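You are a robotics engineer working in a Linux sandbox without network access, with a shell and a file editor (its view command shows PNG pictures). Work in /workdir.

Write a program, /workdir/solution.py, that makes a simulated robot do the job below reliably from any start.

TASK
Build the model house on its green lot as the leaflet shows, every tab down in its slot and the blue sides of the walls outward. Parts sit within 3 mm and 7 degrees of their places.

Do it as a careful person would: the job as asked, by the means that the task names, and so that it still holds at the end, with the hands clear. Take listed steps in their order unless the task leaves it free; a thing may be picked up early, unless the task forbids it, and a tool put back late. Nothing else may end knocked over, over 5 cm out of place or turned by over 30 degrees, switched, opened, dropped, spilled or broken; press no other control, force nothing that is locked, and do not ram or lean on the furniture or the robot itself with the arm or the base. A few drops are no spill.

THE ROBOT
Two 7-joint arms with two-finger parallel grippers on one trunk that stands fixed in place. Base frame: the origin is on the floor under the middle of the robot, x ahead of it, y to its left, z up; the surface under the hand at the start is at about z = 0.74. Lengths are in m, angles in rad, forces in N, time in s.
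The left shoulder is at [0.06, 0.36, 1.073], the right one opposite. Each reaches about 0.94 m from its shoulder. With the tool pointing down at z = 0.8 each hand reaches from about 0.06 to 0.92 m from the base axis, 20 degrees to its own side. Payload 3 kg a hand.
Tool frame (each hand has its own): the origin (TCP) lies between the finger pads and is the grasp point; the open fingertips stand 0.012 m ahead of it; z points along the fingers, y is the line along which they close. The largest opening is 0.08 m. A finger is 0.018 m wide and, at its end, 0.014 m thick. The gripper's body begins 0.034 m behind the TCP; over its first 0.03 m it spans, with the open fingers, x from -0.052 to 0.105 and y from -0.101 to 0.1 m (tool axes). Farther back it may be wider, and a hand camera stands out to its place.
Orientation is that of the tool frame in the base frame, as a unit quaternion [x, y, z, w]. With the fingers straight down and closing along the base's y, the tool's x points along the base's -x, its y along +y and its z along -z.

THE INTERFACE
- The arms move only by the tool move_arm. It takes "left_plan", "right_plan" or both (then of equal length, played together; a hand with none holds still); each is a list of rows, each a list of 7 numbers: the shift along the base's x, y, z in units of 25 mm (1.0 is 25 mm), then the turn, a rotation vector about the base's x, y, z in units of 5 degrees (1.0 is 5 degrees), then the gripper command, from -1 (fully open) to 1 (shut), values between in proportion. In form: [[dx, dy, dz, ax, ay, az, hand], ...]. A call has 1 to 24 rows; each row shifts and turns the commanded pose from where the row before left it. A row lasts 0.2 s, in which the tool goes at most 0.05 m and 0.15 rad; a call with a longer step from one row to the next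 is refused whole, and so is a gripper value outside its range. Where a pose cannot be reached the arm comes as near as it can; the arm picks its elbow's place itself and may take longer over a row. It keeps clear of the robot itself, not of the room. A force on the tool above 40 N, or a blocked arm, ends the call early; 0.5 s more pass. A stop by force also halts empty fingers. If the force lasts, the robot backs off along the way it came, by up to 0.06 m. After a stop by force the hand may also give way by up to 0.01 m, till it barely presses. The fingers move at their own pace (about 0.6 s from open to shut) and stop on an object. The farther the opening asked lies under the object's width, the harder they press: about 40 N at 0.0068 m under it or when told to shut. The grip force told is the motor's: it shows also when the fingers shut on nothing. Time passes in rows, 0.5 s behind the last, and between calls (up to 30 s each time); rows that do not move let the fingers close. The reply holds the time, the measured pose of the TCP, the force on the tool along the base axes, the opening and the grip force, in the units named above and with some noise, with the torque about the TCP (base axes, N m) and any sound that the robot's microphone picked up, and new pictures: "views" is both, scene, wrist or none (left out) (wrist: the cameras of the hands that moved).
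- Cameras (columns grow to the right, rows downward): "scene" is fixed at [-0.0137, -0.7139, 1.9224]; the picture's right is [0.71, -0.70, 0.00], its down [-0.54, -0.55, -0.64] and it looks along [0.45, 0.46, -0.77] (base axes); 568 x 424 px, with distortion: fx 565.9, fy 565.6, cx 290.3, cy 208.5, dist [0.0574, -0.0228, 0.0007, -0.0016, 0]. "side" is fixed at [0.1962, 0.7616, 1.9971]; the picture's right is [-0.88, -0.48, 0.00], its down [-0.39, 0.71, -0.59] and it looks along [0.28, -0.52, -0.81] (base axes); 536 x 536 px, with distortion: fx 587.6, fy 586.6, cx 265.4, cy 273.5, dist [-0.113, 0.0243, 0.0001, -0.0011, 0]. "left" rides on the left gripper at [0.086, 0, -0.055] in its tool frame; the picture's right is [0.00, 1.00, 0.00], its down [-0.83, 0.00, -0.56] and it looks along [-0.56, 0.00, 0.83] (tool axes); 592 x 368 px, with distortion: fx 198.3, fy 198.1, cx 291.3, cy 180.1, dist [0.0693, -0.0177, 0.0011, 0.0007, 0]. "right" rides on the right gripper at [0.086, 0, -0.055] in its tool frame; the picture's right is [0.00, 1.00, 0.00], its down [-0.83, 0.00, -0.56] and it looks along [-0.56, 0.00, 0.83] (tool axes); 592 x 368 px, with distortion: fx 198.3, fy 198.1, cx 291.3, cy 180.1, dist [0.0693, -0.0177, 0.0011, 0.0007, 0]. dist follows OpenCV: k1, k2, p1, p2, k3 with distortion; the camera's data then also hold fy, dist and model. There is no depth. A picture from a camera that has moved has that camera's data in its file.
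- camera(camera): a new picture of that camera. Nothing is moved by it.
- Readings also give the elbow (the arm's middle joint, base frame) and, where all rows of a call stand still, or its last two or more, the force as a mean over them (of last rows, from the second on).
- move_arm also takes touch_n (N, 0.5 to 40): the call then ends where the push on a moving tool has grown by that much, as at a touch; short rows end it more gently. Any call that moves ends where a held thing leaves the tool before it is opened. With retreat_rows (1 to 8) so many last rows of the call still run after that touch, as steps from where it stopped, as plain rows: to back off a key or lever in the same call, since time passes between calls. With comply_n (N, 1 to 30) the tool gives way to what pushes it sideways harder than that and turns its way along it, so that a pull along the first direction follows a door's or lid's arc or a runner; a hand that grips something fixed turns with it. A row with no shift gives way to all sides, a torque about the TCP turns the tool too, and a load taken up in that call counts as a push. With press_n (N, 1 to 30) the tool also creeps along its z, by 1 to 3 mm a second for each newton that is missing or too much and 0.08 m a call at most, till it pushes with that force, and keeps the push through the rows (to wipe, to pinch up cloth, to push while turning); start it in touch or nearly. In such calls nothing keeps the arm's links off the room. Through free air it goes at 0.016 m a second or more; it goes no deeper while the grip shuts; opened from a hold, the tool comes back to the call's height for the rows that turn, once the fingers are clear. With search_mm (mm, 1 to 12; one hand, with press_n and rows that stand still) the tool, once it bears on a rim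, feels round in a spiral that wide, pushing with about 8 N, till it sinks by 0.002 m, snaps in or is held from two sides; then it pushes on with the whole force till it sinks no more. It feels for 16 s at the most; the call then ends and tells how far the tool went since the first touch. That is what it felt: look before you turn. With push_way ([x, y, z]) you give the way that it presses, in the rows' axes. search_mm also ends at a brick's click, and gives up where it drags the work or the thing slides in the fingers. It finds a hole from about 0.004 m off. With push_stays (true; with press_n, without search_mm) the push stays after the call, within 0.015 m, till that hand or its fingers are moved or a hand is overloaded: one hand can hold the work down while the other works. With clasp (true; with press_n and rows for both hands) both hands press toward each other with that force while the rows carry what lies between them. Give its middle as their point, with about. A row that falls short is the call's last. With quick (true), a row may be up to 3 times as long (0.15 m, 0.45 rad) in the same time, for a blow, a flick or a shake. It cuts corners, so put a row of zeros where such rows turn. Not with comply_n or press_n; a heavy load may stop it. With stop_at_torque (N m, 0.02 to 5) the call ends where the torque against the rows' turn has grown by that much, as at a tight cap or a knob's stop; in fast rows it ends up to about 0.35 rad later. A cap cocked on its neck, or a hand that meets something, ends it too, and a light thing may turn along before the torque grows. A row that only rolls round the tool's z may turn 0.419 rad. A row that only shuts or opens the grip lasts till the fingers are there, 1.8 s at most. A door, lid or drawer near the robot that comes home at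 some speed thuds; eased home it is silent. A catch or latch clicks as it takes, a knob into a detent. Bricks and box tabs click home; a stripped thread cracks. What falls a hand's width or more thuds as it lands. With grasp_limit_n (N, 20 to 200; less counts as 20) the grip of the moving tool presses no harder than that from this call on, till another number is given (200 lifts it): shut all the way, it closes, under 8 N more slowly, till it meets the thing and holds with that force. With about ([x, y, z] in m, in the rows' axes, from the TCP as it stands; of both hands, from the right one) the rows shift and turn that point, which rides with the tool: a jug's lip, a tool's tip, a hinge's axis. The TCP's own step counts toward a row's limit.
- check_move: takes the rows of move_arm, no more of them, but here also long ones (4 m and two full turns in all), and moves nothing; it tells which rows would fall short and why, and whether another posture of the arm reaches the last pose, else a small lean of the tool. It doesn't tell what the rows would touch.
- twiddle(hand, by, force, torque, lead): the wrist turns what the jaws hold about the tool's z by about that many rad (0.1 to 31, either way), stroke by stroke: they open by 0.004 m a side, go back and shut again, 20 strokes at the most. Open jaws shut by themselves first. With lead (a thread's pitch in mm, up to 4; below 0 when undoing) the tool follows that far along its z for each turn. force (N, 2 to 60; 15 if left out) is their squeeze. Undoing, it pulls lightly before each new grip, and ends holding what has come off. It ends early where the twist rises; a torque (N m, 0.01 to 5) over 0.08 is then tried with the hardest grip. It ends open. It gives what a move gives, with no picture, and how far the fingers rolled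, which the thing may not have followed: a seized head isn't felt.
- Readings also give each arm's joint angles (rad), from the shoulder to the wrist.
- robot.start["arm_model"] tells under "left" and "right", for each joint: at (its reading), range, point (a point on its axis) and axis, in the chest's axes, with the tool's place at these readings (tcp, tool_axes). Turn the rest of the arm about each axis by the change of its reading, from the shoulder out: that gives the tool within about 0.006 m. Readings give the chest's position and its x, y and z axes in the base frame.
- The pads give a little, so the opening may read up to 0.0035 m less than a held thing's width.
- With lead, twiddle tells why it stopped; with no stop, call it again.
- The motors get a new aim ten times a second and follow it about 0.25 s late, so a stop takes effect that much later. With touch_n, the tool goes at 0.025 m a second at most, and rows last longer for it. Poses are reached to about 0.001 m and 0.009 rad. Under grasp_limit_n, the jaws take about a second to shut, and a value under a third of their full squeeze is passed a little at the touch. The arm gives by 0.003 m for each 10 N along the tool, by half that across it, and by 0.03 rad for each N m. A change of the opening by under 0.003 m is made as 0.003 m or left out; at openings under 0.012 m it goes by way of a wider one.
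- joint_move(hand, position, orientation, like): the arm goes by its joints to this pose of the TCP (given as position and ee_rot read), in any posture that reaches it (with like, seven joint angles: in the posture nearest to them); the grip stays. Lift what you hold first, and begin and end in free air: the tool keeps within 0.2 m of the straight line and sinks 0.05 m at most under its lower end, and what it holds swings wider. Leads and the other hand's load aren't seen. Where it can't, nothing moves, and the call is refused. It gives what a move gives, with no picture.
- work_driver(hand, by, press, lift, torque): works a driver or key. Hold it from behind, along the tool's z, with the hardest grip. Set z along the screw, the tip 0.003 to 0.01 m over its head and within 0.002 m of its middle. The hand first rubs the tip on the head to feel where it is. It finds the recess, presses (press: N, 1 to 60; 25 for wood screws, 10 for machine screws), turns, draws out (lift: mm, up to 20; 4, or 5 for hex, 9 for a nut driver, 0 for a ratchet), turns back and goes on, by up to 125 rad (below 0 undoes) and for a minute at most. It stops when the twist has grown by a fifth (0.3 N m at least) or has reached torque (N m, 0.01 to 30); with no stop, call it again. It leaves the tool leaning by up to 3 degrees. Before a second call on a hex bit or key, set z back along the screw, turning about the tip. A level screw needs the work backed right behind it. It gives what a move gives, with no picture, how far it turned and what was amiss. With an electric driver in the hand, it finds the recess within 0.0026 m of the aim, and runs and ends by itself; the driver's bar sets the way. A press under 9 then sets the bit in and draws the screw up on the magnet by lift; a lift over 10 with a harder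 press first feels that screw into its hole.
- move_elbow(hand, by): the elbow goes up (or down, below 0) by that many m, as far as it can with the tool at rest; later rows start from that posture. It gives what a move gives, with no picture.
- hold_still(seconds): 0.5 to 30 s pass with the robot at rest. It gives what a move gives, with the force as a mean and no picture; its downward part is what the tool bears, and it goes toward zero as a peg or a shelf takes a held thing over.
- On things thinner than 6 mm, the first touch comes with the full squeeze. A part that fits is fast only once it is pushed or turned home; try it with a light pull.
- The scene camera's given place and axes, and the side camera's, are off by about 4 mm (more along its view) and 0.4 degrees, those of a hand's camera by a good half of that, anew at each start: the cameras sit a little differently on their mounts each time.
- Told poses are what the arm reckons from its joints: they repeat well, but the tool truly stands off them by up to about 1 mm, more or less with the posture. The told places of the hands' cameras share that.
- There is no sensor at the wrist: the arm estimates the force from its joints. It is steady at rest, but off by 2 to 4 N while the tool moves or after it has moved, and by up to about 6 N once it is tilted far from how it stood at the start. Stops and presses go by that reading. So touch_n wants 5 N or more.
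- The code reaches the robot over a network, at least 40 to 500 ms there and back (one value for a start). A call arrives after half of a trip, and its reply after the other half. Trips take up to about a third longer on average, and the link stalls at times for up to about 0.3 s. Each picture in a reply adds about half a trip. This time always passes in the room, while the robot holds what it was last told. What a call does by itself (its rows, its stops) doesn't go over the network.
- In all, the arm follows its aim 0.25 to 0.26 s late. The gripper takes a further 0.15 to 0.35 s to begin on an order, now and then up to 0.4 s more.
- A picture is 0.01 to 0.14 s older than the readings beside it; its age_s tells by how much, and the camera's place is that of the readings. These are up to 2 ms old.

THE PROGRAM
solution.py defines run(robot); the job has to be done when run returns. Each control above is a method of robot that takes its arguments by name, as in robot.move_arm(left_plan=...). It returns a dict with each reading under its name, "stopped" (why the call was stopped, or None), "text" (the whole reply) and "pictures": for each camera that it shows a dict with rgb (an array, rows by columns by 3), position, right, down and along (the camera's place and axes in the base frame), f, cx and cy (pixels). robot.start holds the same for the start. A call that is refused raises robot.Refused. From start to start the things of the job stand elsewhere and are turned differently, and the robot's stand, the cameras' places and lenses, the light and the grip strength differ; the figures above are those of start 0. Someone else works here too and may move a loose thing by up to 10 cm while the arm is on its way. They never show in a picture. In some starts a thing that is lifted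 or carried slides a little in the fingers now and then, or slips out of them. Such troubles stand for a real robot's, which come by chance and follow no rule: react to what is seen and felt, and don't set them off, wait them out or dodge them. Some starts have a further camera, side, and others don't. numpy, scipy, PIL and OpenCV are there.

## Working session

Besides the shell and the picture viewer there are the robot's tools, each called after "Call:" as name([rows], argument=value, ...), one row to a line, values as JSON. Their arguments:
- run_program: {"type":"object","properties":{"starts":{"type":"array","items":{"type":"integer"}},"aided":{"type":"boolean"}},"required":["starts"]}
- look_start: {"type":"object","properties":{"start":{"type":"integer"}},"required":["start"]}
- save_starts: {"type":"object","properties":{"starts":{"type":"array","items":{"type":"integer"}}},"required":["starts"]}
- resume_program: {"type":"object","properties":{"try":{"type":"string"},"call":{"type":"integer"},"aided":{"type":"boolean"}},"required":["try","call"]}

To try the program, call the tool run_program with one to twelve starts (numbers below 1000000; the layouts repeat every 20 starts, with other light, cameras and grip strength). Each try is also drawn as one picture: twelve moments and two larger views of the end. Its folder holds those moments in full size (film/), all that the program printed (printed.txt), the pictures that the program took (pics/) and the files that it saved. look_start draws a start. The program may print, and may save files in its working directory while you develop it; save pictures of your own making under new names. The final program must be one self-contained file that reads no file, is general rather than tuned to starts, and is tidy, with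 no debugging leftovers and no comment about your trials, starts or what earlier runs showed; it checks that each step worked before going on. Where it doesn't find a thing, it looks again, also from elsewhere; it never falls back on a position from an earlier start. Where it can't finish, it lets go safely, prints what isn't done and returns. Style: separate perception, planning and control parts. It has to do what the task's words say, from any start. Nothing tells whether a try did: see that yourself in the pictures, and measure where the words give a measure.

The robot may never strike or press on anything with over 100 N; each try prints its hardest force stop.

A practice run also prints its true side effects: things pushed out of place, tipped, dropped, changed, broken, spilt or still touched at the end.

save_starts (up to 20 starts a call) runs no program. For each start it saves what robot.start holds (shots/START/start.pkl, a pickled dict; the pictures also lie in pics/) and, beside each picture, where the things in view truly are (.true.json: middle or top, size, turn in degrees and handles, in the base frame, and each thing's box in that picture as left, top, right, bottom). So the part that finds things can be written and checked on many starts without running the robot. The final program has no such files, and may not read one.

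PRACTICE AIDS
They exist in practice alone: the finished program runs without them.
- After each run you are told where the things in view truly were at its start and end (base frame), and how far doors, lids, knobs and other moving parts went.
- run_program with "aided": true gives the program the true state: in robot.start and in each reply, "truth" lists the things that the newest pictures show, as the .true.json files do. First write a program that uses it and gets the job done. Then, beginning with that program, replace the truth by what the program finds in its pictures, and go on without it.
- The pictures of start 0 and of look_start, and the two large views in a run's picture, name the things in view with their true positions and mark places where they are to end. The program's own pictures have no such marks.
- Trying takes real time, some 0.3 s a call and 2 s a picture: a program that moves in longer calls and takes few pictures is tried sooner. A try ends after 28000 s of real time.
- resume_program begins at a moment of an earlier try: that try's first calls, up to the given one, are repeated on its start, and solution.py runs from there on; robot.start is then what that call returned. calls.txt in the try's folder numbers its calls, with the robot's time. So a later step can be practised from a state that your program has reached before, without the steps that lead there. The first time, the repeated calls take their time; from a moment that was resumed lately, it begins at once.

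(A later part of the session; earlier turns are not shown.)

```bash
cd /workdir; sed -n 1,400p src/d_planning.py
```

```text
# =============================================================================================
# Planning
# =============================================================================================

MARGINS = {FINGER: 0.8 * MM, PALM: 2.5 * MM, WRIST: 10 * MM, LIMB: 10 * MM}
WIDEST = 79 * MM
BACK_OFF = 45 * MM
ARM_BERTH = 12 * MM
LEEWAY = 1.8 * MM


class Setback(Exception):
    """Something did not go as planned; the step is taken up again from what is then seen."""


class Impasse(Exception):
    """The job cannot be taken any further."""


class Arm:
    """Reach and shape of one arm, taken to work with its elbow up."""
    HAND_BALLS = np.array([(0, 85, -67), (0, -85, -67), (93, 0, -67), (0, 0, -134)]) * MM
    BALL_RADII = np.array([37, 37, 25, 88, 80, 68, 68, 68]) * MM

    def __init__(self, name, start):
        model = start['arm_model'][name]
        points, axes = np.array(model['point']), np.array(model['axis'])
        hand = np.array(model['tcp']) - points[4]
        self.name, self.first_angles = name, np.array(model['at'])
        self.points, self.axes = start['chest position'] + points @ start['chest axes'], axes @ start['chest axes']
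        self.shoulder = self.points[0]
        self.upper, self.fore = np.linalg.norm([points[3] - points[0], points[4] - points[3]], axis=1)
        self.kink = np.arccos(abs(unit(points[4] - points[3]) @ axes[4]))
        self.hand_length, self.wrist_offset = abs(hand @ axes[6]), np.linalg.norm(np.cross(hand, axes[6]))
        self.roll_middle = -np.mean(model['range'][6]) * (axes[6] @ model['tool_axes'][2])
        self.roll_limit = np.ptp(model['range'][6]) / 2
        self.side = np.sign(self.shoulder[1])
        self.parking = shift(0.36, 0.5 * self.side, 1.1) @ turn(EY, np.pi)
        self.parked = self.shape(self.parking, WIDEST)

    def links(self, positions, along):
        """Wrist, elbow and wrist angles with the tool at these positions, pointing along these directions."""
        heel = positions - self.hand_length * along
        forearm = unit(unit(heel - self.shoulder) - 0.6 * EZ)
        for _ in range(4):
            outward = unit(forearm - dot(forearm, along)[..., None] * along)
            wrist = heel - self.wrist_offset * outward
            stretch = np.linalg.norm(wrist - self.shoulder, axis=-1, keepdims=True)
            line = (wrist - self.shoulder) / stretch
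            up = unit(EZ - line * line[..., 2:])
            rise, dip = [np.arccos(np.clip((a ** 2 + stretch ** 2 - b ** 2) / (2 * a * stretch), -1, 1))
                         for a, b in ((self.upper, self.fore), (self.fore, self.upper))]
            forearm = np.cos(dip + self.kink) * line - np.sin(dip + self.kink) * up
        hinge = np.cross(outward, along)
        return SimpleNamespace(
            wrist=wrist, elbow=self.shoulder + self.upper * (np.cos(rise) * line + np.sin(rise) * up), hinge=hinge,
            outward=outward, spare=self.upper + self.fore - stretch[..., 0],
            bend=np.arccos(np.clip(dot(forearm, along), -1, 1)),
            twist=np.arccos(np.clip(dot(np.cross(up, line), hinge), -1, 1)))

    def links_at(self, angles):
        """Wrist, elbow and the wrist's hinge at these joint angles."""
        moved = [np.eye(4)]
        for point, axis, change in zip(self.points, self.axes, angles - self.first_angles):
            moved.append(moved[-1] @ shift(point) @ turn(axis, change) @ shift(-point))
        return SimpleNamespace(wrist=apply(moved[5], self.points[5]), elbow=apply(moved[3], self.points[3]),
                               hinge=moved[5][:3, :3] @ self.axes[5])

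    def plain_posture(self, tool):
        """Joint angles like those at the start, with the whole arm turned toward the tool."""
        way, angles = tool[:3, 3] - self.shoulder, self.first_angles * (1, 1, 0, 1, 0, 1, 1)
        angles[0] = np.arctan2(way[1], way[0]) * self.axes[0, 2]
        return angles

    def roll(self, tools, links):
        """The last joint's angle from the middle of its range."""
        side = tools[..., :3, 0]
        angle = np.arctan2(-dot(side, links.hinge), -dot(side, links.outward))
        return (angle - self.roll_middle + np.pi) % (2 * np.pi) - np.pi

    def strain(self, tools):
        """How awkward these tool poses are for the arm; infinite where it cannot take them."""
        links = self.links(tools[..., :3, 3], tools[..., :3, 2])
        roll = np.abs(self.roll(tools, links)) / self.roll_limit
        way = links.wrist - self.shoulder
        inward = np.arctan2(-self.side * way[..., 1], way[..., 0])
        able = ((links.spare > 0.006) & (links.spare < 0.46) & (links.bend > 0.15) & (links.bend < 2.7)
                & (links.twist < 2.0) & (roll < 0.93) & (links.wrist[..., 0] > 0.2) & (inward < 64 * DEG))
        strain = (1.5 * np.exp(-np.abs(links.spare) / 0.015) + np.exp((links.spare - 0.46) / 0.04)
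                  + np.exp((inward - 60 * DEG) / (7 * DEG))
                  + 2 * np.exp(-links.bend / 0.22) + 0.5 * links.twist ** 2 + 0.2 * roll ** 2 + 1.5 * roll ** 12)
        return np.where(able, strain, np.inf)

    def sweep(self, start, goal):
        """Tool poses on a straight line, turning the way round that the last joint allows."""
        ends = np.array([start, goal])
        rolls = self.roll(ends, self.links(ends[:, :3, 3], ends[:, :3, 2])) + self.roll_middle
        swing = max(abs(rolls[1] - rolls[0]), angle_between(start, goal))
        count = int(max(distance_between(start, goal) / 0.02, swing / 0.14)) + 1
        share = np.arange(1, count + 1)[:, None] / count
        positions = start[:3, 3] + share * (goal[:3, 3] - start[:3, 3])
        veer = goal[:3, 2] - start[:3, 2]
        along = unit(start[:3, 2] + share * veer - 0.3 * share * (1 - share) * np.linalg.norm(veer) * EZ)
        links, angles = self.links(positions, along), rolls[0] + share * (rolls[1] - rolls[0])
        side = -np.cos(angles) * links.outward - np.sin(angles) * links.hinge
        tools = frames(np.cross(along, side), along, positions)
        return [tool for a, b in zip([start, *tools], tools) for tool in between(a, b, 0.025, 0.18)]

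    def spine(self, tools):
        """The middles of balls that roughly fill the hand and the forearm, for many tool poses."""
        links = self.links(tools[:, :3, 3], tools[:, :3, 2])
        forearm = links.wrist[:, None] + np.linspace(0, 1, 4)[:, None] * (links.elbow - links.wrist)[:, None]
        return np.concatenate([self.HAND_BALLS @ tools[:, :3, :3].transpose(0, 2, 1) + tools[:, None, :3, 3], forearm], 1)

    def shape(self, tool, opening, angles=None):
        """The arm's parts with the tool at this pose, fingers first."""
        links = self.links(tool[:3, 3], tool[:3, 2]) if angles is None else self.links_at(angles)
        limbs = [Thing(LIMB, shift(far) @ bring(EZ, near - far))
                 for far, near in ((links.wrist, links.elbow), (links.elbow, self.shoulder))]
        return [*gripper(tool, opening), Thing(WRIST, shift(links.wrist) @ bring(EZ, links.hinge)), *limbs]


def gripper(tool, opening):
    return [*fingers(tool, opening), Thing(PALM, tool)]


def backed(tool, distance):
    return tool @ shift(0, 0, -distance)


def landmarks(kind, at):
    """A few points spread over a thing, for a camera to aim at."""
    return apply(at, kind.skin.point[:40].astype(float))


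class Obstacles:
    """Things to keep clear of, the table under them if one is given, and an arm to give a wider berth."""

    def __init__(self, things, table=None, arm=()):
        self.things, self.floor = [*things, *arm], table.height if table else -np.inf
        self.berths = np.repeat([0, ARM_BERTH], [len(things), len(arm)])
        self.middles = np.array([thing.middle for thing in self.things]).reshape(-1, 3)
        self.radii = np.array([thing.kind.body.radius for thing in self.things])

    def room(self, movers, plenty=6 * MM, enough=0):
        """The least clearance that the movers have beyond their margins, told between `enough` and `plenty`."""
        least = plenty
        for mover in movers:
            body, margin = mover.kind.body, MARGINS.get(mover.kind, 0)
            least = min(least, lowest(mover.kind, mover.pose) - self.floor - margin)
            rough = body.distance(apply(inverse(mover.pose), self.middles)) - self.radii - self.berths
            for k in np.flatnonzero(rough < least + margin):
                if least < enough:
                    return least
                thing, spare = self.things[k], margin + self.berths[k]
                least = min(least, gap(body, mover.pose, thing.kind.body, thing.pose, max(least + spare, 0)) - spare)
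        return least

    def hidden(self, points, eye):
        hidden = np.zeros(len(points), bool)
        way = points.mean(0) - eye
        nearest = eye + np.clip((self.middles - eye) @ way / (way @ way), 0, 1)[:, None] * way
        spread = np.linalg.norm(points - points.mean(0), axis=1).max()
        for k in np.flatnonzero(np.linalg.norm(self.middles - nearest, axis=1) < self.radii + spread):
            inward = inverse(self.things[k].pose)
            hidden |= self.things[k].kind.body.hides(apply(inward, points), apply(inward, eye), 1 * MM)
        return hidden


def arms_clear(one, other):
    """Whether two arms' shapes keep well apart, leaving aside how close their grippers come to each other."""
    return min(Obstacles(a[3:]).room(b[2:], 0.015) for a, b in ((one, other), (other, one))) >= 0.015


class Grasps:
    """Ways to hold a part: tool poses in its frame, the widths held, and what speaks against each."""

    # Points on the gripper's leading surfaces; the last column tells which finger they ride with.
    PROBES = np.array(
        [(x, y, -34, 0) for x in (-17, 17) for y in range(-100, 101, 10)]
        + [(*corner, 0) for corner in box(17, 101, (-100, -100)) [::2] + box((-52, 110), 15, (-80, -48))]
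        + [(x, side * y, z, side) for side in (-1, 1) for x in (-9, 9) for y, z in ((3, 12), (17, 12), (29, -22))],
        np.float32)

    def __init__(self, poses, widths, costs):
        self.poses, self.widths, self.costs = np.array(poses), np.array(widths), np.array(costs)

    def unlike(self, failed):
        """The same grasps, with those marked down that are like the failed ones."""
        costs = self.costs.copy()
        for grasp in failed:
            apart = (self.poses - grasp)[:, :3] / (0.6, 0.6, 0.6, 12 * MM)
            costs += 1.5 * np.exp(-(apart ** 2).sum((1, 2)))
        return Grasps(self.poses, self.widths, costs)

    def probes(self, tools, chosen):
        points = self.PROBES[:, :3] * np.float32(MM) + (
            self.widths[chosen, None] / 2 * self.PROBES[:, 3])[..., None].astype(np.float32) * EY.astype(np.float32)
        tools = tools.astype(np.float32)
        return points @ tools[:, :3, :3].transpose(0, 2, 1) + tools[:, None, :3, 3]


@lru_cache(None)
def grasps_of(kind):
    poses, widths, costs = [], [], []
    weight, angles = kind.skin.point.mean(0), np.arange(24)[:, None] * 15 * DEG
    for point, axis, width in kind.grips:
        point = np.array(point) * MM
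        first = EY if abs(axis[2]) > 0.99 else unit(axis * axis[2] - EZ)
        along = np.cos(angles) * first + np.sin(angles) * np.cross(axis, first)
        lever = np.linalg.norm((point - weight) * (1, 1, 0.3))
        for back in (0, 4 * MM, 8 * MM, 10.8 * MM):
            for tool in frames(axis, along, point - back * along):
                x, y, z = np.abs(apply(inverse(tool), kind.body.wire) - (0, 0, -70 * MM)).T
                if not ((x < 20 * MM) & (y < 103 * MM) & (z < 38 * MM)).any():
                    poses += [tool, tool @ HALF_TURN[1]]
                    widths += [width * MM] * 2
                    costs += [lever / 0.025 + 0.8 * (back / 0.01) ** 2] * 2
    return Grasps(poses, widths, costs)


class Destination:
    """Poses in which a part may be let go, and what speaks against each.

    side:      where the part comes in from
    blindness: how much of it is hidden there along each of the sight lines
    twins:     further turns in which a part that is already held may take these poses
    """

    def __init__(self, seats, costs, side=np.zeros(3), blindness=np.zeros(len(SIGHT_LINES)), twins=np.eye(4)[None]):
        self.seats, self.costs = np.array(seats), np.array(costs, float)
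        self.side, self.blindness, self.twins = side, blindness, twins


def in_order(costs, tries):
    """Indices of the finite costs, cheapest first."""
    order = np.argsort(costs, axis=None)[:tries]
    return zip(*np.unravel_index(order[np.isfinite(costs.take(order))], costs.shape))


def cheapest(plans, among):
    """The cheapest of the first few plans, or None."""
    return min(itertools.islice(filter(None, plans), among), key=lambda plan: plan.cost, default=None)


def tightness(room):
    return 1.5 * (1 - room / (6 * MM)) ** 2


class Transfer:
    """Plans how one part gets from where it is to a destination: in one hand, or handed to the other."""

    def __init__(self, world, arms, part, destination, failed_grasps):
        self.world, self.arms, self.part, self.destination = world, arms, part, destination
        self.scene = Obstacles(world.known(part), world.table)
        self.scenes = {arm: Obstacles(world.known(part), world.table, other.parked) for arm, other in zip(arms, arms[::-1])}
        self.relief = Relief(world.known(part), world.table)
        self.relief.heights = cv2.erode(self.relief.heights, np.ones((3, 3), np.uint8))
        self.itself = Obstacles([Thing(part.kind, np.eye(4))])
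        self.grasps = grasps_of(part.kind).unlike(failed_grasps)
        for name in ('seat_costs', 'openings', 'can_pick', 'can_place', 'offers'):
            setattr(self, name, lru_cache(None)(getattr(self, name)))

    def rough_costs(self, arm, at, grasps):
        """What speaks against each grasp with the part at this pose, by the quick tests alone."""
        tools = at @ grasps.poses
        costs = np.where(tools[:, 2, 2] < -0.4, 3.4 * (1 + tools[:, 2, 2]), np.inf)
        live = np.flatnonzero(np.isfinite(costs))
        costs[live] += arm.strain(tools[live])
        live = np.flatnonzero(np.isfinite(costs))
        points = grasps.probes(tools[live], live)
        costs[live[(points[..., 2] < self.relief.at(points) - 0.5 * MM).any(1)]] = np.inf
        return costs

    def seat_costs(self, arm, grasps):
        """The same for each seat of the destination, where the hand's camera should see the part."""
        eyes = (grasps.poses @ CAMERA_ON_TOOL)[:, :3, 3] - self.part.kind.body.middle
        return np.array([self.rough_costs(arm, seat, grasps) + cost
                         + 6 * self.destination.blindness[(eyes @ (SIGHT_LINES @ seat[:3, :3]).T).argmax(1)]
                         for seat, cost in zip(self.destination.seats, self.destination.costs)])

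    def openings(self, n):
        """The openings, widest first, with which the gripper gets on and off the part in this grasp."""
        grasp, width = self.grasps.poses[n], self.grasps.widths[n]
        if Obstacles([Thing(FINGER, finger.pose) for finger in fingers(grasp, width + 1.5 * MM)]).room(
                self.itself.things, 1 * MM) < 0:
            return []
        return [opening for opening in np.clip([width + 16 * MM, width + 9 * MM], 14 * MM, WIDEST)
                if all(self.itself.room(gripper(backed(grasp, back), opening), 1 * MM) >= 0
                       for back in (0, 0.012, 0.028))]

    def way_room(self, arm, tool, opening, aside, leeway=0):
        """The room for the hand at a tool pose, on its way back from there, and shifted aside; or None."""
        least = 6 * MM
        for at in (tool, backed(tool, 0.015), backed(tool, BACK_OFF), shift(aside) @ tool):
            if not np.isfinite(arm.strain(at)):
                return None
            least = min(least, self.scenes[arm].room(arm.shape(at, opening), enough=-leeway))
            if least < -leeway:
                return None
        return least

    def can_pick(self, arm, n):
        tool = self.part.pose @ self.grasps.poses[n]
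        plans = []
        for opening in self.openings(n):
            room = self.way_room(arm, tool, opening, 0.03 * EZ)
            if room is not None:
                slack = (opening - self.grasps.widths[n]) / 2
                plans.append(SimpleNamespace(arm=arm, grasp=self.grasps.poses[n], width=self.grasps.widths[n],
                                             opening=opening, cost=tightness(min(room, slack))))
        return cheapest(plans, 2)

    def can_place(self, arm, k, n):
        return self.openings(n) and self.placing(arm, k, self.grasps.poses[n], self.grasps.widths[n])

    def placing(self, arm, k, grasp, width, leeway=0):
        seat, opening = self.destination.seats[k], np.clip(width + 9 * MM, 14 * MM, WIDEST)
        room = self.way_room(arm, seat @ grasp, opening, self.destination.side + 0.03 * EZ, leeway)
        return None if room is None else SimpleNamespace(seat=seat, index=k, opening=opening, cost=tightness(room))

    def direct(self):
        """A grasp with which one hand can both take the part and put it in its place."""
        picks = np.array([self.rough_costs(arm, self.part.pose, self.grasps) for arm in self.arms]) + self.grasps.costs
        costs = picks[:, None] + np.array([self.seat_costs(arm, self.grasps) for arm in self.arms])

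        def plans():
            for a, k, n in in_order(costs, 2500):
                pick = self.can_pick(self.arms[a], n)
                place = pick and self.can_place(self.arms[a], k, n)
                if place:
                    yield SimpleNamespace(pick=pick, cost=costs[a, k, n] + pick.cost + place.cost)

        return cheapest(plans(), 14)

    def by_handover(self):
        """A grasp with which one hand can take the part and pass it to the other."""
        costs = np.array([self.rough_costs(arm, self.part.pose, self.grasps) for arm in self.arms]) + self.grasps.costs

        def plans():
            tried = []
            for a, n in in_order(costs, 600):
                grasp = self.grasps.poses[n]
                repeated = any(a == b and distance_between(grasp, other) < 8 * MM and angle_between(grasp, other) < 0.4
                               for b, other in tried)
                pick = not repeated and len(tried) < 30 and self.can_pick(self.arms[a], n)
                if pick:
                    tried.append((a, grasp))
                    passing = self.handover(self.arms[a], grasp, pick.width)
                    if passing:
                        yield SimpleNamespace(pick=pick, cost=costs[a, n] + pick.cost + passing.cost + 2.5)

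        return cheapest(plans(), 4)

    def pick(self):
        plans = [self.direct()]
        if not plans[0] or plans[0].cost > 7:
            plans.append(self.by_handover())
        plan = cheapest(plans, 2)
        return plan and plan.pick

    def place(self, arm, grasp, width):
        """The seat to which this arm can bring the part, held as it is."""
        twins = self.destination.twins
        costs = self.seat_costs(arm, Grasps(twins @ grasp, [width] * len(twins), [0] * len(twins)))

        def plans():
            for k, n in in_order(costs, 600):
                place = self.placing(arm, k, twins[n] @ grasp, width, LEEWAY)
                if place:
                    place.seat, place.cost = place.seat @ twins[n], place.cost + costs[k, n]
                    yield place

        return cheapest(plans(), 8)

    def handover(self, giver, grasp, width):
        """Where the giver holds the part out, and how the other hand takes it so that it can place it."""
        taker = next(arm for arm in self.arms if arm is not giver)
        seats = self.seat_costs(taker, self.grasps)
        relative = inverse(grasp) @ self.grasps.poses
        costs = seats.min(0) + self.grasps.costs + 0.8 * (relative[:, 2, 2] - 0.1) ** 2
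        live = np.flatnonzero(np.isfinite(costs))
        points = self.grasps.probes(relative[live], live)
        for piece in gripper(np.eye(4), width):
            distances = piece.kind.body.distance(apply(inverse(piece.pose), points.reshape(-1, 3)))
            costs[live[(distances.reshape(points.shape[:2]) < 3 * MM).any(1)]] = np.inf
        release = min(width + 9 * MM, WIDEST)
        holding = Obstacles(gripper(np.eye(4), width) + gripper(np.eye(4), release)[:2]
                            + gripper(shift(0, 0, -0.02), release) + gripper(shift(0, 0, -BACK_OFF), release))

        def plans():
            meetings = 0
            for n, in in_order(costs, 150):
                for opening in self.openings(n)[:1]:
                    room = min(holding.room(gripper(backed(relative[n], back), opening), 8 * MM)
                               for back in (0, 0.02, BACK_OFF)) - 2 * MM
                    place = room >= 0 and cheapest((self.can_place(taker, k, n) for k, in in_order(seats[:, n], 6)), 1)
                    if place and meetings < 12:
```

```bash
cd /workdir; sed -n 400,713p src/d_planning.py
```

```text
                    if place and meetings < 12:
                        meetings += 1
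                        meeting = self.meeting(giver, taker, relative[n], inverse(grasp), max(opening, release))
                        if meeting:
                            yield SimpleNamespace(
                                giver_tool=meeting.tool, grasp=self.grasps.poses[n], width=self.grasps.widths[n],
                                opening=opening, release=release,
                                cost=costs[n] + tightness(room) + place.cost + meeting.cost)

        return cheapest(plans(), 3)

    def aloft_costs(self, arm, tools):
        """What speaks against holding the tool in these poses in free air, and the arm's spine in each."""
        costs = arm.strain(tools) + np.where(np.isfinite(arm.strain(backed(tools, BACK_OFF))), 0, np.inf)
        spines = arm.spine(tools)
        low = (spines[..., 2] - arm.BALL_RADII < self.relief.at(spines) + 0.025).any(1)
        return np.where(low | (tools[:, 2, 2] > 0.2), np.inf, costs), spines

    def offers(self, giver):
        """The poses in which a hand can hold something out, low over the table: tools, costs and spines."""
        spots = np.array([(x, y, self.world.table.height + z) for x in (0.4, 0.5, 0.6)
                          for y in (-0.24, -0.12, 0, 0.12, 0.24) for z in (0.11, 0.15, 0.2, 0.27)])
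        tools = np.vstack([shift(spot) @ MEETING_TURNS for spot in spots])
        costs, spines = self.aloft_costs(giver, tools)
        costs += 10 * (tools[:, 2, 3] + self.relief.at(tools[:, :3, 3]) - 2 * self.world.table.height - 0.11)
        return [array[costs < 4] for array in (tools, costs, spines)]

    def meeting(self, giver, taker, relative, load, opening):
        """A pose for the giver's tool in which both arms are at ease."""
        tools, costs, spines = self.offers(giver)
        takers_costs, takers_spines = self.aloft_costs(taker, tools @ relative)
        apart = np.linalg.norm(spines[:, 3:, None] - takers_spines[:, None, 4:], axis=3).min((1, 2))
        costs = np.where(apart > 0.17, costs + takers_costs, np.inf)
        for k, in in_order(costs, 40):
            tool, taking = tools[k], tools[k] @ relative
            movers = [*giver.shape(tool, opening), *taker.shape(taking, opening), Thing(self.part.kind, tool @ load)]
            if self.scene.room(movers, 0.02, 0.02) >= 0.02 and all(
                    arms_clear(giver.shape(backed(tool, a), opening), taker.shape(backed(taking, b), opening))
                    for a, b in ((0, 0), (BACK_OFF, 0), (0, BACK_OFF))):
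                return SimpleNamespace(tool=tool, cost=costs[k])
        return None

    def shove(self):
        """How the fingertips can push a part that lies too close to something out into the open."""
        part, table, others = self.part, self.world.table, Obstacles(self.world.known(self.part))
        least = min(others.room([Thing(part.kind, shift(2 * MM * EZ) @ part.pose)]), 0) - 0.5 * MM

        def handles(at):
            return max(np.isfinite(self.rough_costs(arm, at, self.grasps)).sum() for arm in self.arms)

        def plans():
            for length, spin in itertools.product((0.03, 0.06, 0.1), ANY_TURN):
                slid = between(part.pose, shift(length * spin[:3, 0]) @ part.pose, 0.01, 1)
                if table.inset(apply(slid[-1], part.kind.body.middle)) > min(0.1, table.inset(part.middle)) and all(
                        others.room([Thing(part.kind, shift(2 * MM * EZ) @ at)]) >= least for at in slid):
                    plan = cheapest(self.pushers(spin, length), 4)
                    if plan:
                        plan.cost += 10 * length - 2 * np.log1p(handles(slid[-1]))
                        yield plan

        return cheapest(plans(), 16)

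    def pushers(self, spin, length):
        """Tool poses behind the part, lowest first, from which it can be pushed along the x axis of `spin`."""
        points, way = apply(self.part.pose, self.part.kind.skin.point.astype(float)), spin[:3, 0]
        weight = points.mean(0)
        for tips in points[:, 2].min() + np.array([2, 6, 12, 18, 24, 32]) * MM:
            met = points[(points[:, 2] > tips + 2 * MM) & (np.abs((points - weight) @ spin[:3, 1]) < 12 * MM)]
            for arm, flip in itertools.product(self.arms, HALF_TURN) if len(met) else ():
                spot = weight + way * (((met - weight) @ way).min() - 14 * MM)
                tool = shift(spot[:2], tips + 12 * MM) @ spin @ turn(EY, np.pi) @ flip
                rooms = [self.way_room(arm, shift(share * length * way) @ tool, 0, 0.03 * EZ) for share in (0, 0.5, 1)]
                if None not in rooms and Obstacles([self.part]).room(gripper(tool, 0)) >= 0:
                    yield SimpleNamespace(arm=arm, tool=tool, stroke=length * way,
                                          cost=arm.strain(tool) + tightness(min(rooms)) + 30 * tips)


MEETING_TURNS = np.array([bring(EZ, way) @ spin for way in sphere_points(60) if way[2] < 0.2 for spin in ANY_TURN[::2]])


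def seat_on_lot(world, part, step):
    """The destination of one step of the leaflet."""
    kind, at, side = step
    stops, side = [np.eye(4), *kind.leans], world.lot.pose[:3, :2] @ side * 14 * MM
    screens, points = Obstacles(world.known(part)), landmarks(kind, shift(side + 0.024 * EZ) @ world.lot.pose @ at)
    return Destination([world.lot.pose @ at @ stop @ twin for stop in stops for twin in kind.twins],
                       np.repeat(1.5 * np.arange(len(stops)), len(kind.twins)), side,
                       np.array([screens.hidden(points, points.mean(0) + 0.11 * way).mean() for way in SIGHT_LINES]))


def wobble(kind, rest):
    """What speaks against leaving a thing in this orientation: how easily it topples, and how far."""
    corners, weight = apply(rest, kind.body.corners), apply(rest, kind.skin.point.mean(0))
    heights = [apply(other, kind.skin.point.mean(0))[2] - lowest(kind, other) for other in (rest, *kind.rests)]
    foot = corners[corners[:, 2] < corners[:, 2].min() + 0.5 * MM] - weight
    lean = np.arctan2(max(min((foot @ spin[:3, 0]).max() for spin in ANY_TURN), 0), heights[0])
    return (heights[0] - min(heights)) / (8 * MM) * np.exp(-lean / (4 * DEG))


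def ground_poses(world, part, count, *stances):
    """Poses in which a part could be left on the bare table, away from everything and the edges, and their costs."""
    table, kind = world.table, part.kind
    spots = table.grid((table.low[0] + 0.09, table.low[1] + 0.15), (0.76, table.high[1] - 0.15), 0.05).reshape(-1, 3)
    free = np.min([thing.kind.body.distance(apply(inverse(thing.pose), spots + 0.005 * EZ))
                   for thing in world.known(part)], 0) - kind.body.radius
    costs = np.linalg.norm((spots - part.middle)[:, :2], axis=1) + 5 * np.exp(-free / 0.03)
    chosen = np.argsort(costs)[:count]
    poses, drawbacks = [], []
    for rest in [*(nearest_rest(kind, rest, part.pose) for rest in kind.rests), *stances]:
        lying = np.array(ANY_TURN[::3]) @ shift(-apply(rest, kind.body.middle) * (1, 1, 0) - lowest(kind, rest) * EZ) @ rest
        poses += [shift(spots[k]) @ at for k in chosen for at in lying]
        drawbacks += [np.repeat(costs[chosen], len(lying)) + wobble(kind, rest)]
    return np.array(poses), np.concatenate(drawbacks)


def best_destination(kind, poses, costs, count):
    chosen = [k for k, in in_order(costs, count)]
    return Destination(poses[chosen], costs[chosen], twins=kind.twins[::1 + len(kind.twins) // 12]) if chosen else None


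def free_ground(world, part, count):
    """Anywhere out of the way, if it can be lying much as it does now."""
    poses, costs = ground_poses(world, part, 6, pose(part.pose[:3, :3]))
    return best_destination(part.kind, poses, costs + 2 * np.linalg.norm(poses[:, 2, :3] - part.pose[2, :3], axis=1), count)


def staging_ground(onward):
    """Places on the table from which one hand can make this transfer."""
    poses, costs = ground_poses(onward.world, onward.part, 30)
    grasps, onward_costs = onward.grasps, []
    for arm in onward.arms:
        placing = onward.seat_costs(arm, grasps) + grasps.costs
        usable = list(itertools.islice((n for k, n in in_order(placing, 400) if onward.can_place(arm, k, n)), 40))
        if usable:
            some = Grasps(grasps.poses[usable], grasps.widths[usable], placing.min(0)[usable])
            onward_costs.append([(onward.rough_costs(arm, at, some) + some.costs).min() for at in poses])
    return best_destination(onward.part.kind, poses, costs + np.min(onward_costs, 0), 80) if onward_costs else None


class Approach:
    """The last stretch of a part's way into its slot; it follows the lot wherever that is seen to be."""

    def __init__(self, world, part, seat, side):
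        self.world, self.part, self.side, self.on_lot = world, part, side, inverse(world.lot.pose) @ seat
        scene, heights = Obstacles(world.known(part), world.table), np.arange(22, 130, 4) * MM
        self.height = next((height for height in heights if scene.room(
            [Thing(part.kind, shift(side) @ seat @ shift(0, 0, height))], 9 * MM) >= 8 * MM), heights[-1])
        self.hover = shift(side) @ seat @ shift(0, 0, self.height)
        self.leaning = self.on_lot[2, 2] < np.cos(2 * DEG)

    @property
    def seat(self):
        return nearest_twin(self.part.kind, self.world.lot.pose @ self.on_lot, self.part.pose)

    @property
    def offset(self):
        """Where the part is, in the axes of its seat."""
        return (inverse(self.seat) @ self.part.pose)[:3, 3]

    def at(self, rise, aside=0):
        return shift(aside * self.side) @ self.seat @ shift(0, 0, rise)


def burdens(world, part):
    """The other parts that would be carried along or upset if this one were lifted."""
    return [other for other in world.known(part) if other in world.parts and any(
        gap(part.kind.body, shift(0, 0, lift) @ part.pose, other.kind.body, other.pose) < -1.5 * MM
        for lift in (0.006, 0.012, 0.025, 0.04))]


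def plan_press(world, arms, part):
    """A tool pose in which the shut fingertips rest on top of a part, toward its higher end."""
    crest = apply(part.pose, part.kind.body.corners[part.kind.body.corners[:, 2] > part.kind.body.high[2] - 1 * MM])
    top = crest.mean(0) + min(np.ptp(crest[:, 2]) / (6 * MM), 0.5) * (crest[crest[:, 2].argmax()] - crest.mean(0))
    tools = shift(top + 12 * MM * EZ) @ turn(EY, np.pi) @ np.array(ANY_TURN)
    costs = np.array([arm.strain(tools) for arm in arms])

    def plans():
        for a, k in in_order(costs, 48):
            scene = Obstacles(world.known(part), world.table, arms[1 - a].parked)
            room = min(scene.room(arms[a].shape(backed(tools[k], back), 0)) for back in (-8 * MM, 0.02))
            if room >= 0:
                yield SimpleNamespace(arm=arms[a], tool=tools[k], cost=costs[a, k] + tightness(room))

    return cheapest(plans(), 10)


def separation(a, b):
    return distance_between(a, b) + 0.15 * angle_between(a, b)


class Router:
    """Finds a clear way for an arm between two tool poses; load is the held part, posed in the tool's frame.

    A route is two lists of legs, each leg a list of tool poses; between the two the fingers change their opening.
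    """

    def __init__(self, arm, load, scene, start, goal, openings):
        self.arm, self.load, self.scene, self.ends, self.openings = arm, load, scene, (start, goal), openings
        self.slacks = [min(self.room(end, opening, -1), 0) - 2 * MM for end, opening in zip(self.ends, openings)]

    def room(self, tool, opening, wanted):
        load = [Thing(self.load.kind, tool @ self.load.pose)] if self.load else []
        return self.scene.room(self.arm.shape(tool, opening) + load, max(wanted, 0) + 1 * MM, wanted)

    def clear(self, tools, opening, wanted):
        return all(self.room(tool, opening, wanted) >= wanted for tool in tools)

    def plan(self):
        """The route, or None."""
        return separation(*self.ends) < 0.08 and self.winding(0) or self.overhead() or self.winding(160)

    def overhead(self):
        """The lowest way back and up, across, then down and in."""
        def legs(*stops):
            return [between(a, b, 0.015, 1) for a, b in zip(stops, stops[1:]) if distance_between(a, b) > 1e-6]

        (start, goal), (opening, new_opening), arm = self.ends, self.openings, self.arm
        feet = [[end] + [backed(end, back) for back in (0.05, 0.1) if np.isfinite(arm.strain(backed(end, back)))]
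                for end in self.ends]
        far = np.linalg.norm((goal - start)[:2, 3]) > 0.05
        bottom = max(min(start[2, 3], goal[2, 3]), self.scene.floor + (0.12 if far and not self.load else 0))
        for wanted in (0.012, 0.004) if self.load else (0.022, 0.006):
            for first, last in [self.ends] if self.load else itertools.product(*feet):
                for height in np.arange(bottom, self.scene.floor + 0.42, 0.02):
                    up, over = [shift(0, 0, max(0, height - end[2, 3])) @ end for end in (first, last)]
                    across = arm.sweep(up, over)
                    if (np.isfinite(arm.strain(np.array(across[len(across) // 4:]))).all()
                            and self.clear([*across[::-1], up], new_opening, wanted)):
                        out, down = legs(start, first, up), legs(over, last, goal)
                        if (self.clear(sum(out, []), opening, self.slacks[0])
                                and self.clear(sum(down, []), new_opening, self.slacks[1])):
                            return out, [across, *down]
                        break
        return None

    def winding(self, tries):
        """A straight way, or else one found by growing a tree of free steps from each end."""
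        early = self.clear(self.ends[:1], self.openings[1], self.slacks[0])
        opening = self.openings[1 if early else 0]

        def fits(tool):
            apart = np.array([separation(tool, end) for end in self.ends])
            wanted = min(0.01, *(self.slacks + 0.15 * apart))
            return (apart.min() < 0.03 or np.isfinite(self.arm.strain(tool))) and self.clear([tool], opening, wanted)

        def steps(a, b):
            return list(itertools.takewhile(fits, between(a, b, 0.008, 0.06)))

        def joins(a, b):
            return all(map(fits, between(a, b, 0.008, 0.06)))

        def grow(tree, target):
            branch = min(tree, key=lambda corners: separation(corners[-1], target))
            tree.append(branch + steps(branch[-1], target)[-1:])
            return tree[-1]

        rng, trees = np.random.default_rng(0), [[[end]] for end in self.ends]
        corners = list(self.ends) if joins(*self.ends) else None
        for side in np.arange(tries) % 2:
            if corners:
                break
            root = trees[side][rng.integers(len(trees[side]))][-1]
            stray = (rng.normal(size=6) * (1, 1, 1, 4, 4, 4) + (0, 0, 0.5, 0, 0, 0)) * rng.choice([0.02, 0.05, 0.12])
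            near = grow(trees[side], nudge(root, stray))
            far = grow(trees[1 - side], near[-1])
            if separation(near[-1], far[-1]) < 1e-5:
                corners = (near + far[-2::-1])[::1 - 2 * side]
        if not corners:
            return None
        legs, k = [], 0
        while k < len(corners) - 1:
            k = next((n for n in range(len(corners) - 1, k + 1, -1) if joins(corners[k], corners[n])), k + 1)
            legs.append([corners[k]])
        return ([], legs) if early else (legs, [])


def camera_tool(position, yaw, pitch):
    """The tool pose that puts the camera here, heading along yaw and pitched this far up from straight down."""
    axes = np.array([[0, 1, 0], [1, 0, 0], [0, 0, -1.0]]).T
    return shift(position) @ turn(EZ, yaw) @ turn(EY, -pitch) @ pose(axes) @ inverse(CAMERA_ON_TOOL)


@lru_cache(None)
def sight_poses():
    """Lines of sight onto the origin, and tool poses with the camera at the origin that look along them."""
    lines, tools, askew = [], [], []
    for azimuth, elevation, aside in itertools.product(np.arange(0, 360, 15) * DEG, np.array([24, 36, 48, 60, 74]) * DEG,
                                                       (-28 * DEG, 0, 28 * DEG)):
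        lines.append(np.r_[np.cos(elevation) * np.array([np.cos(azimuth), np.sin(azimuth)]), -np.sin(elevation)])
        tools.append(camera_tool(np.zeros(3), azimuth + aside, 104 * DEG - elevation))
        askew.append(abs(aside))
    return np.array(lines), np.array(tools), np.array(askew)


def plan_view(arm, start, points, distance, scene, screens, avoid=(), elevation=50, room=0.025, along=None):
    """A tool pose from which the camera sees these points, unlike the lines to avoid and much `along` an axis."""
    lines, tools, askew = [np.concatenate([array] * 3) for array in sight_poses()]
    ranges = np.repeat(distance * np.array([1, 1.18, 1.4]), len(lines) // 3)
    eyes = points.mean(0) - ranges[:, None] * lines
    tools[:, :3, 3] += eyes
    costs = (arm.strain(tools) + askew + 2 * (ranges / distance - 1) + (np.arcsin(-lines[:, 2]) / DEG - elevation) ** 2 / 900
             + np.linalg.norm(tools[:, :3, 3] - start[:3, 3], axis=1) + 0.1 * (3 - (tools * start)[:, :3, :3].sum((1, 2))))
    for line in avoid:
        costs += 3 * np.exp(-(np.arccos(np.clip(lines @ line, -1, 1)) / (35 * DEG)) ** 2)
    if along is not None:
        costs += 6 * np.maximum(0.7 - np.abs(lines @ along), 0)

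    def plans():
        for k, in in_order(costs, 600):
            if scene.room(arm.shape(tools[k], WIDEST), room + 1 * MM, room) >= room:
                yield SimpleNamespace(arm=arm, tool=tools[k], cost=costs[k] + 5 * screens.hidden(points, eyes[k]).mean())

    return cheapest(plans(), 30)
```

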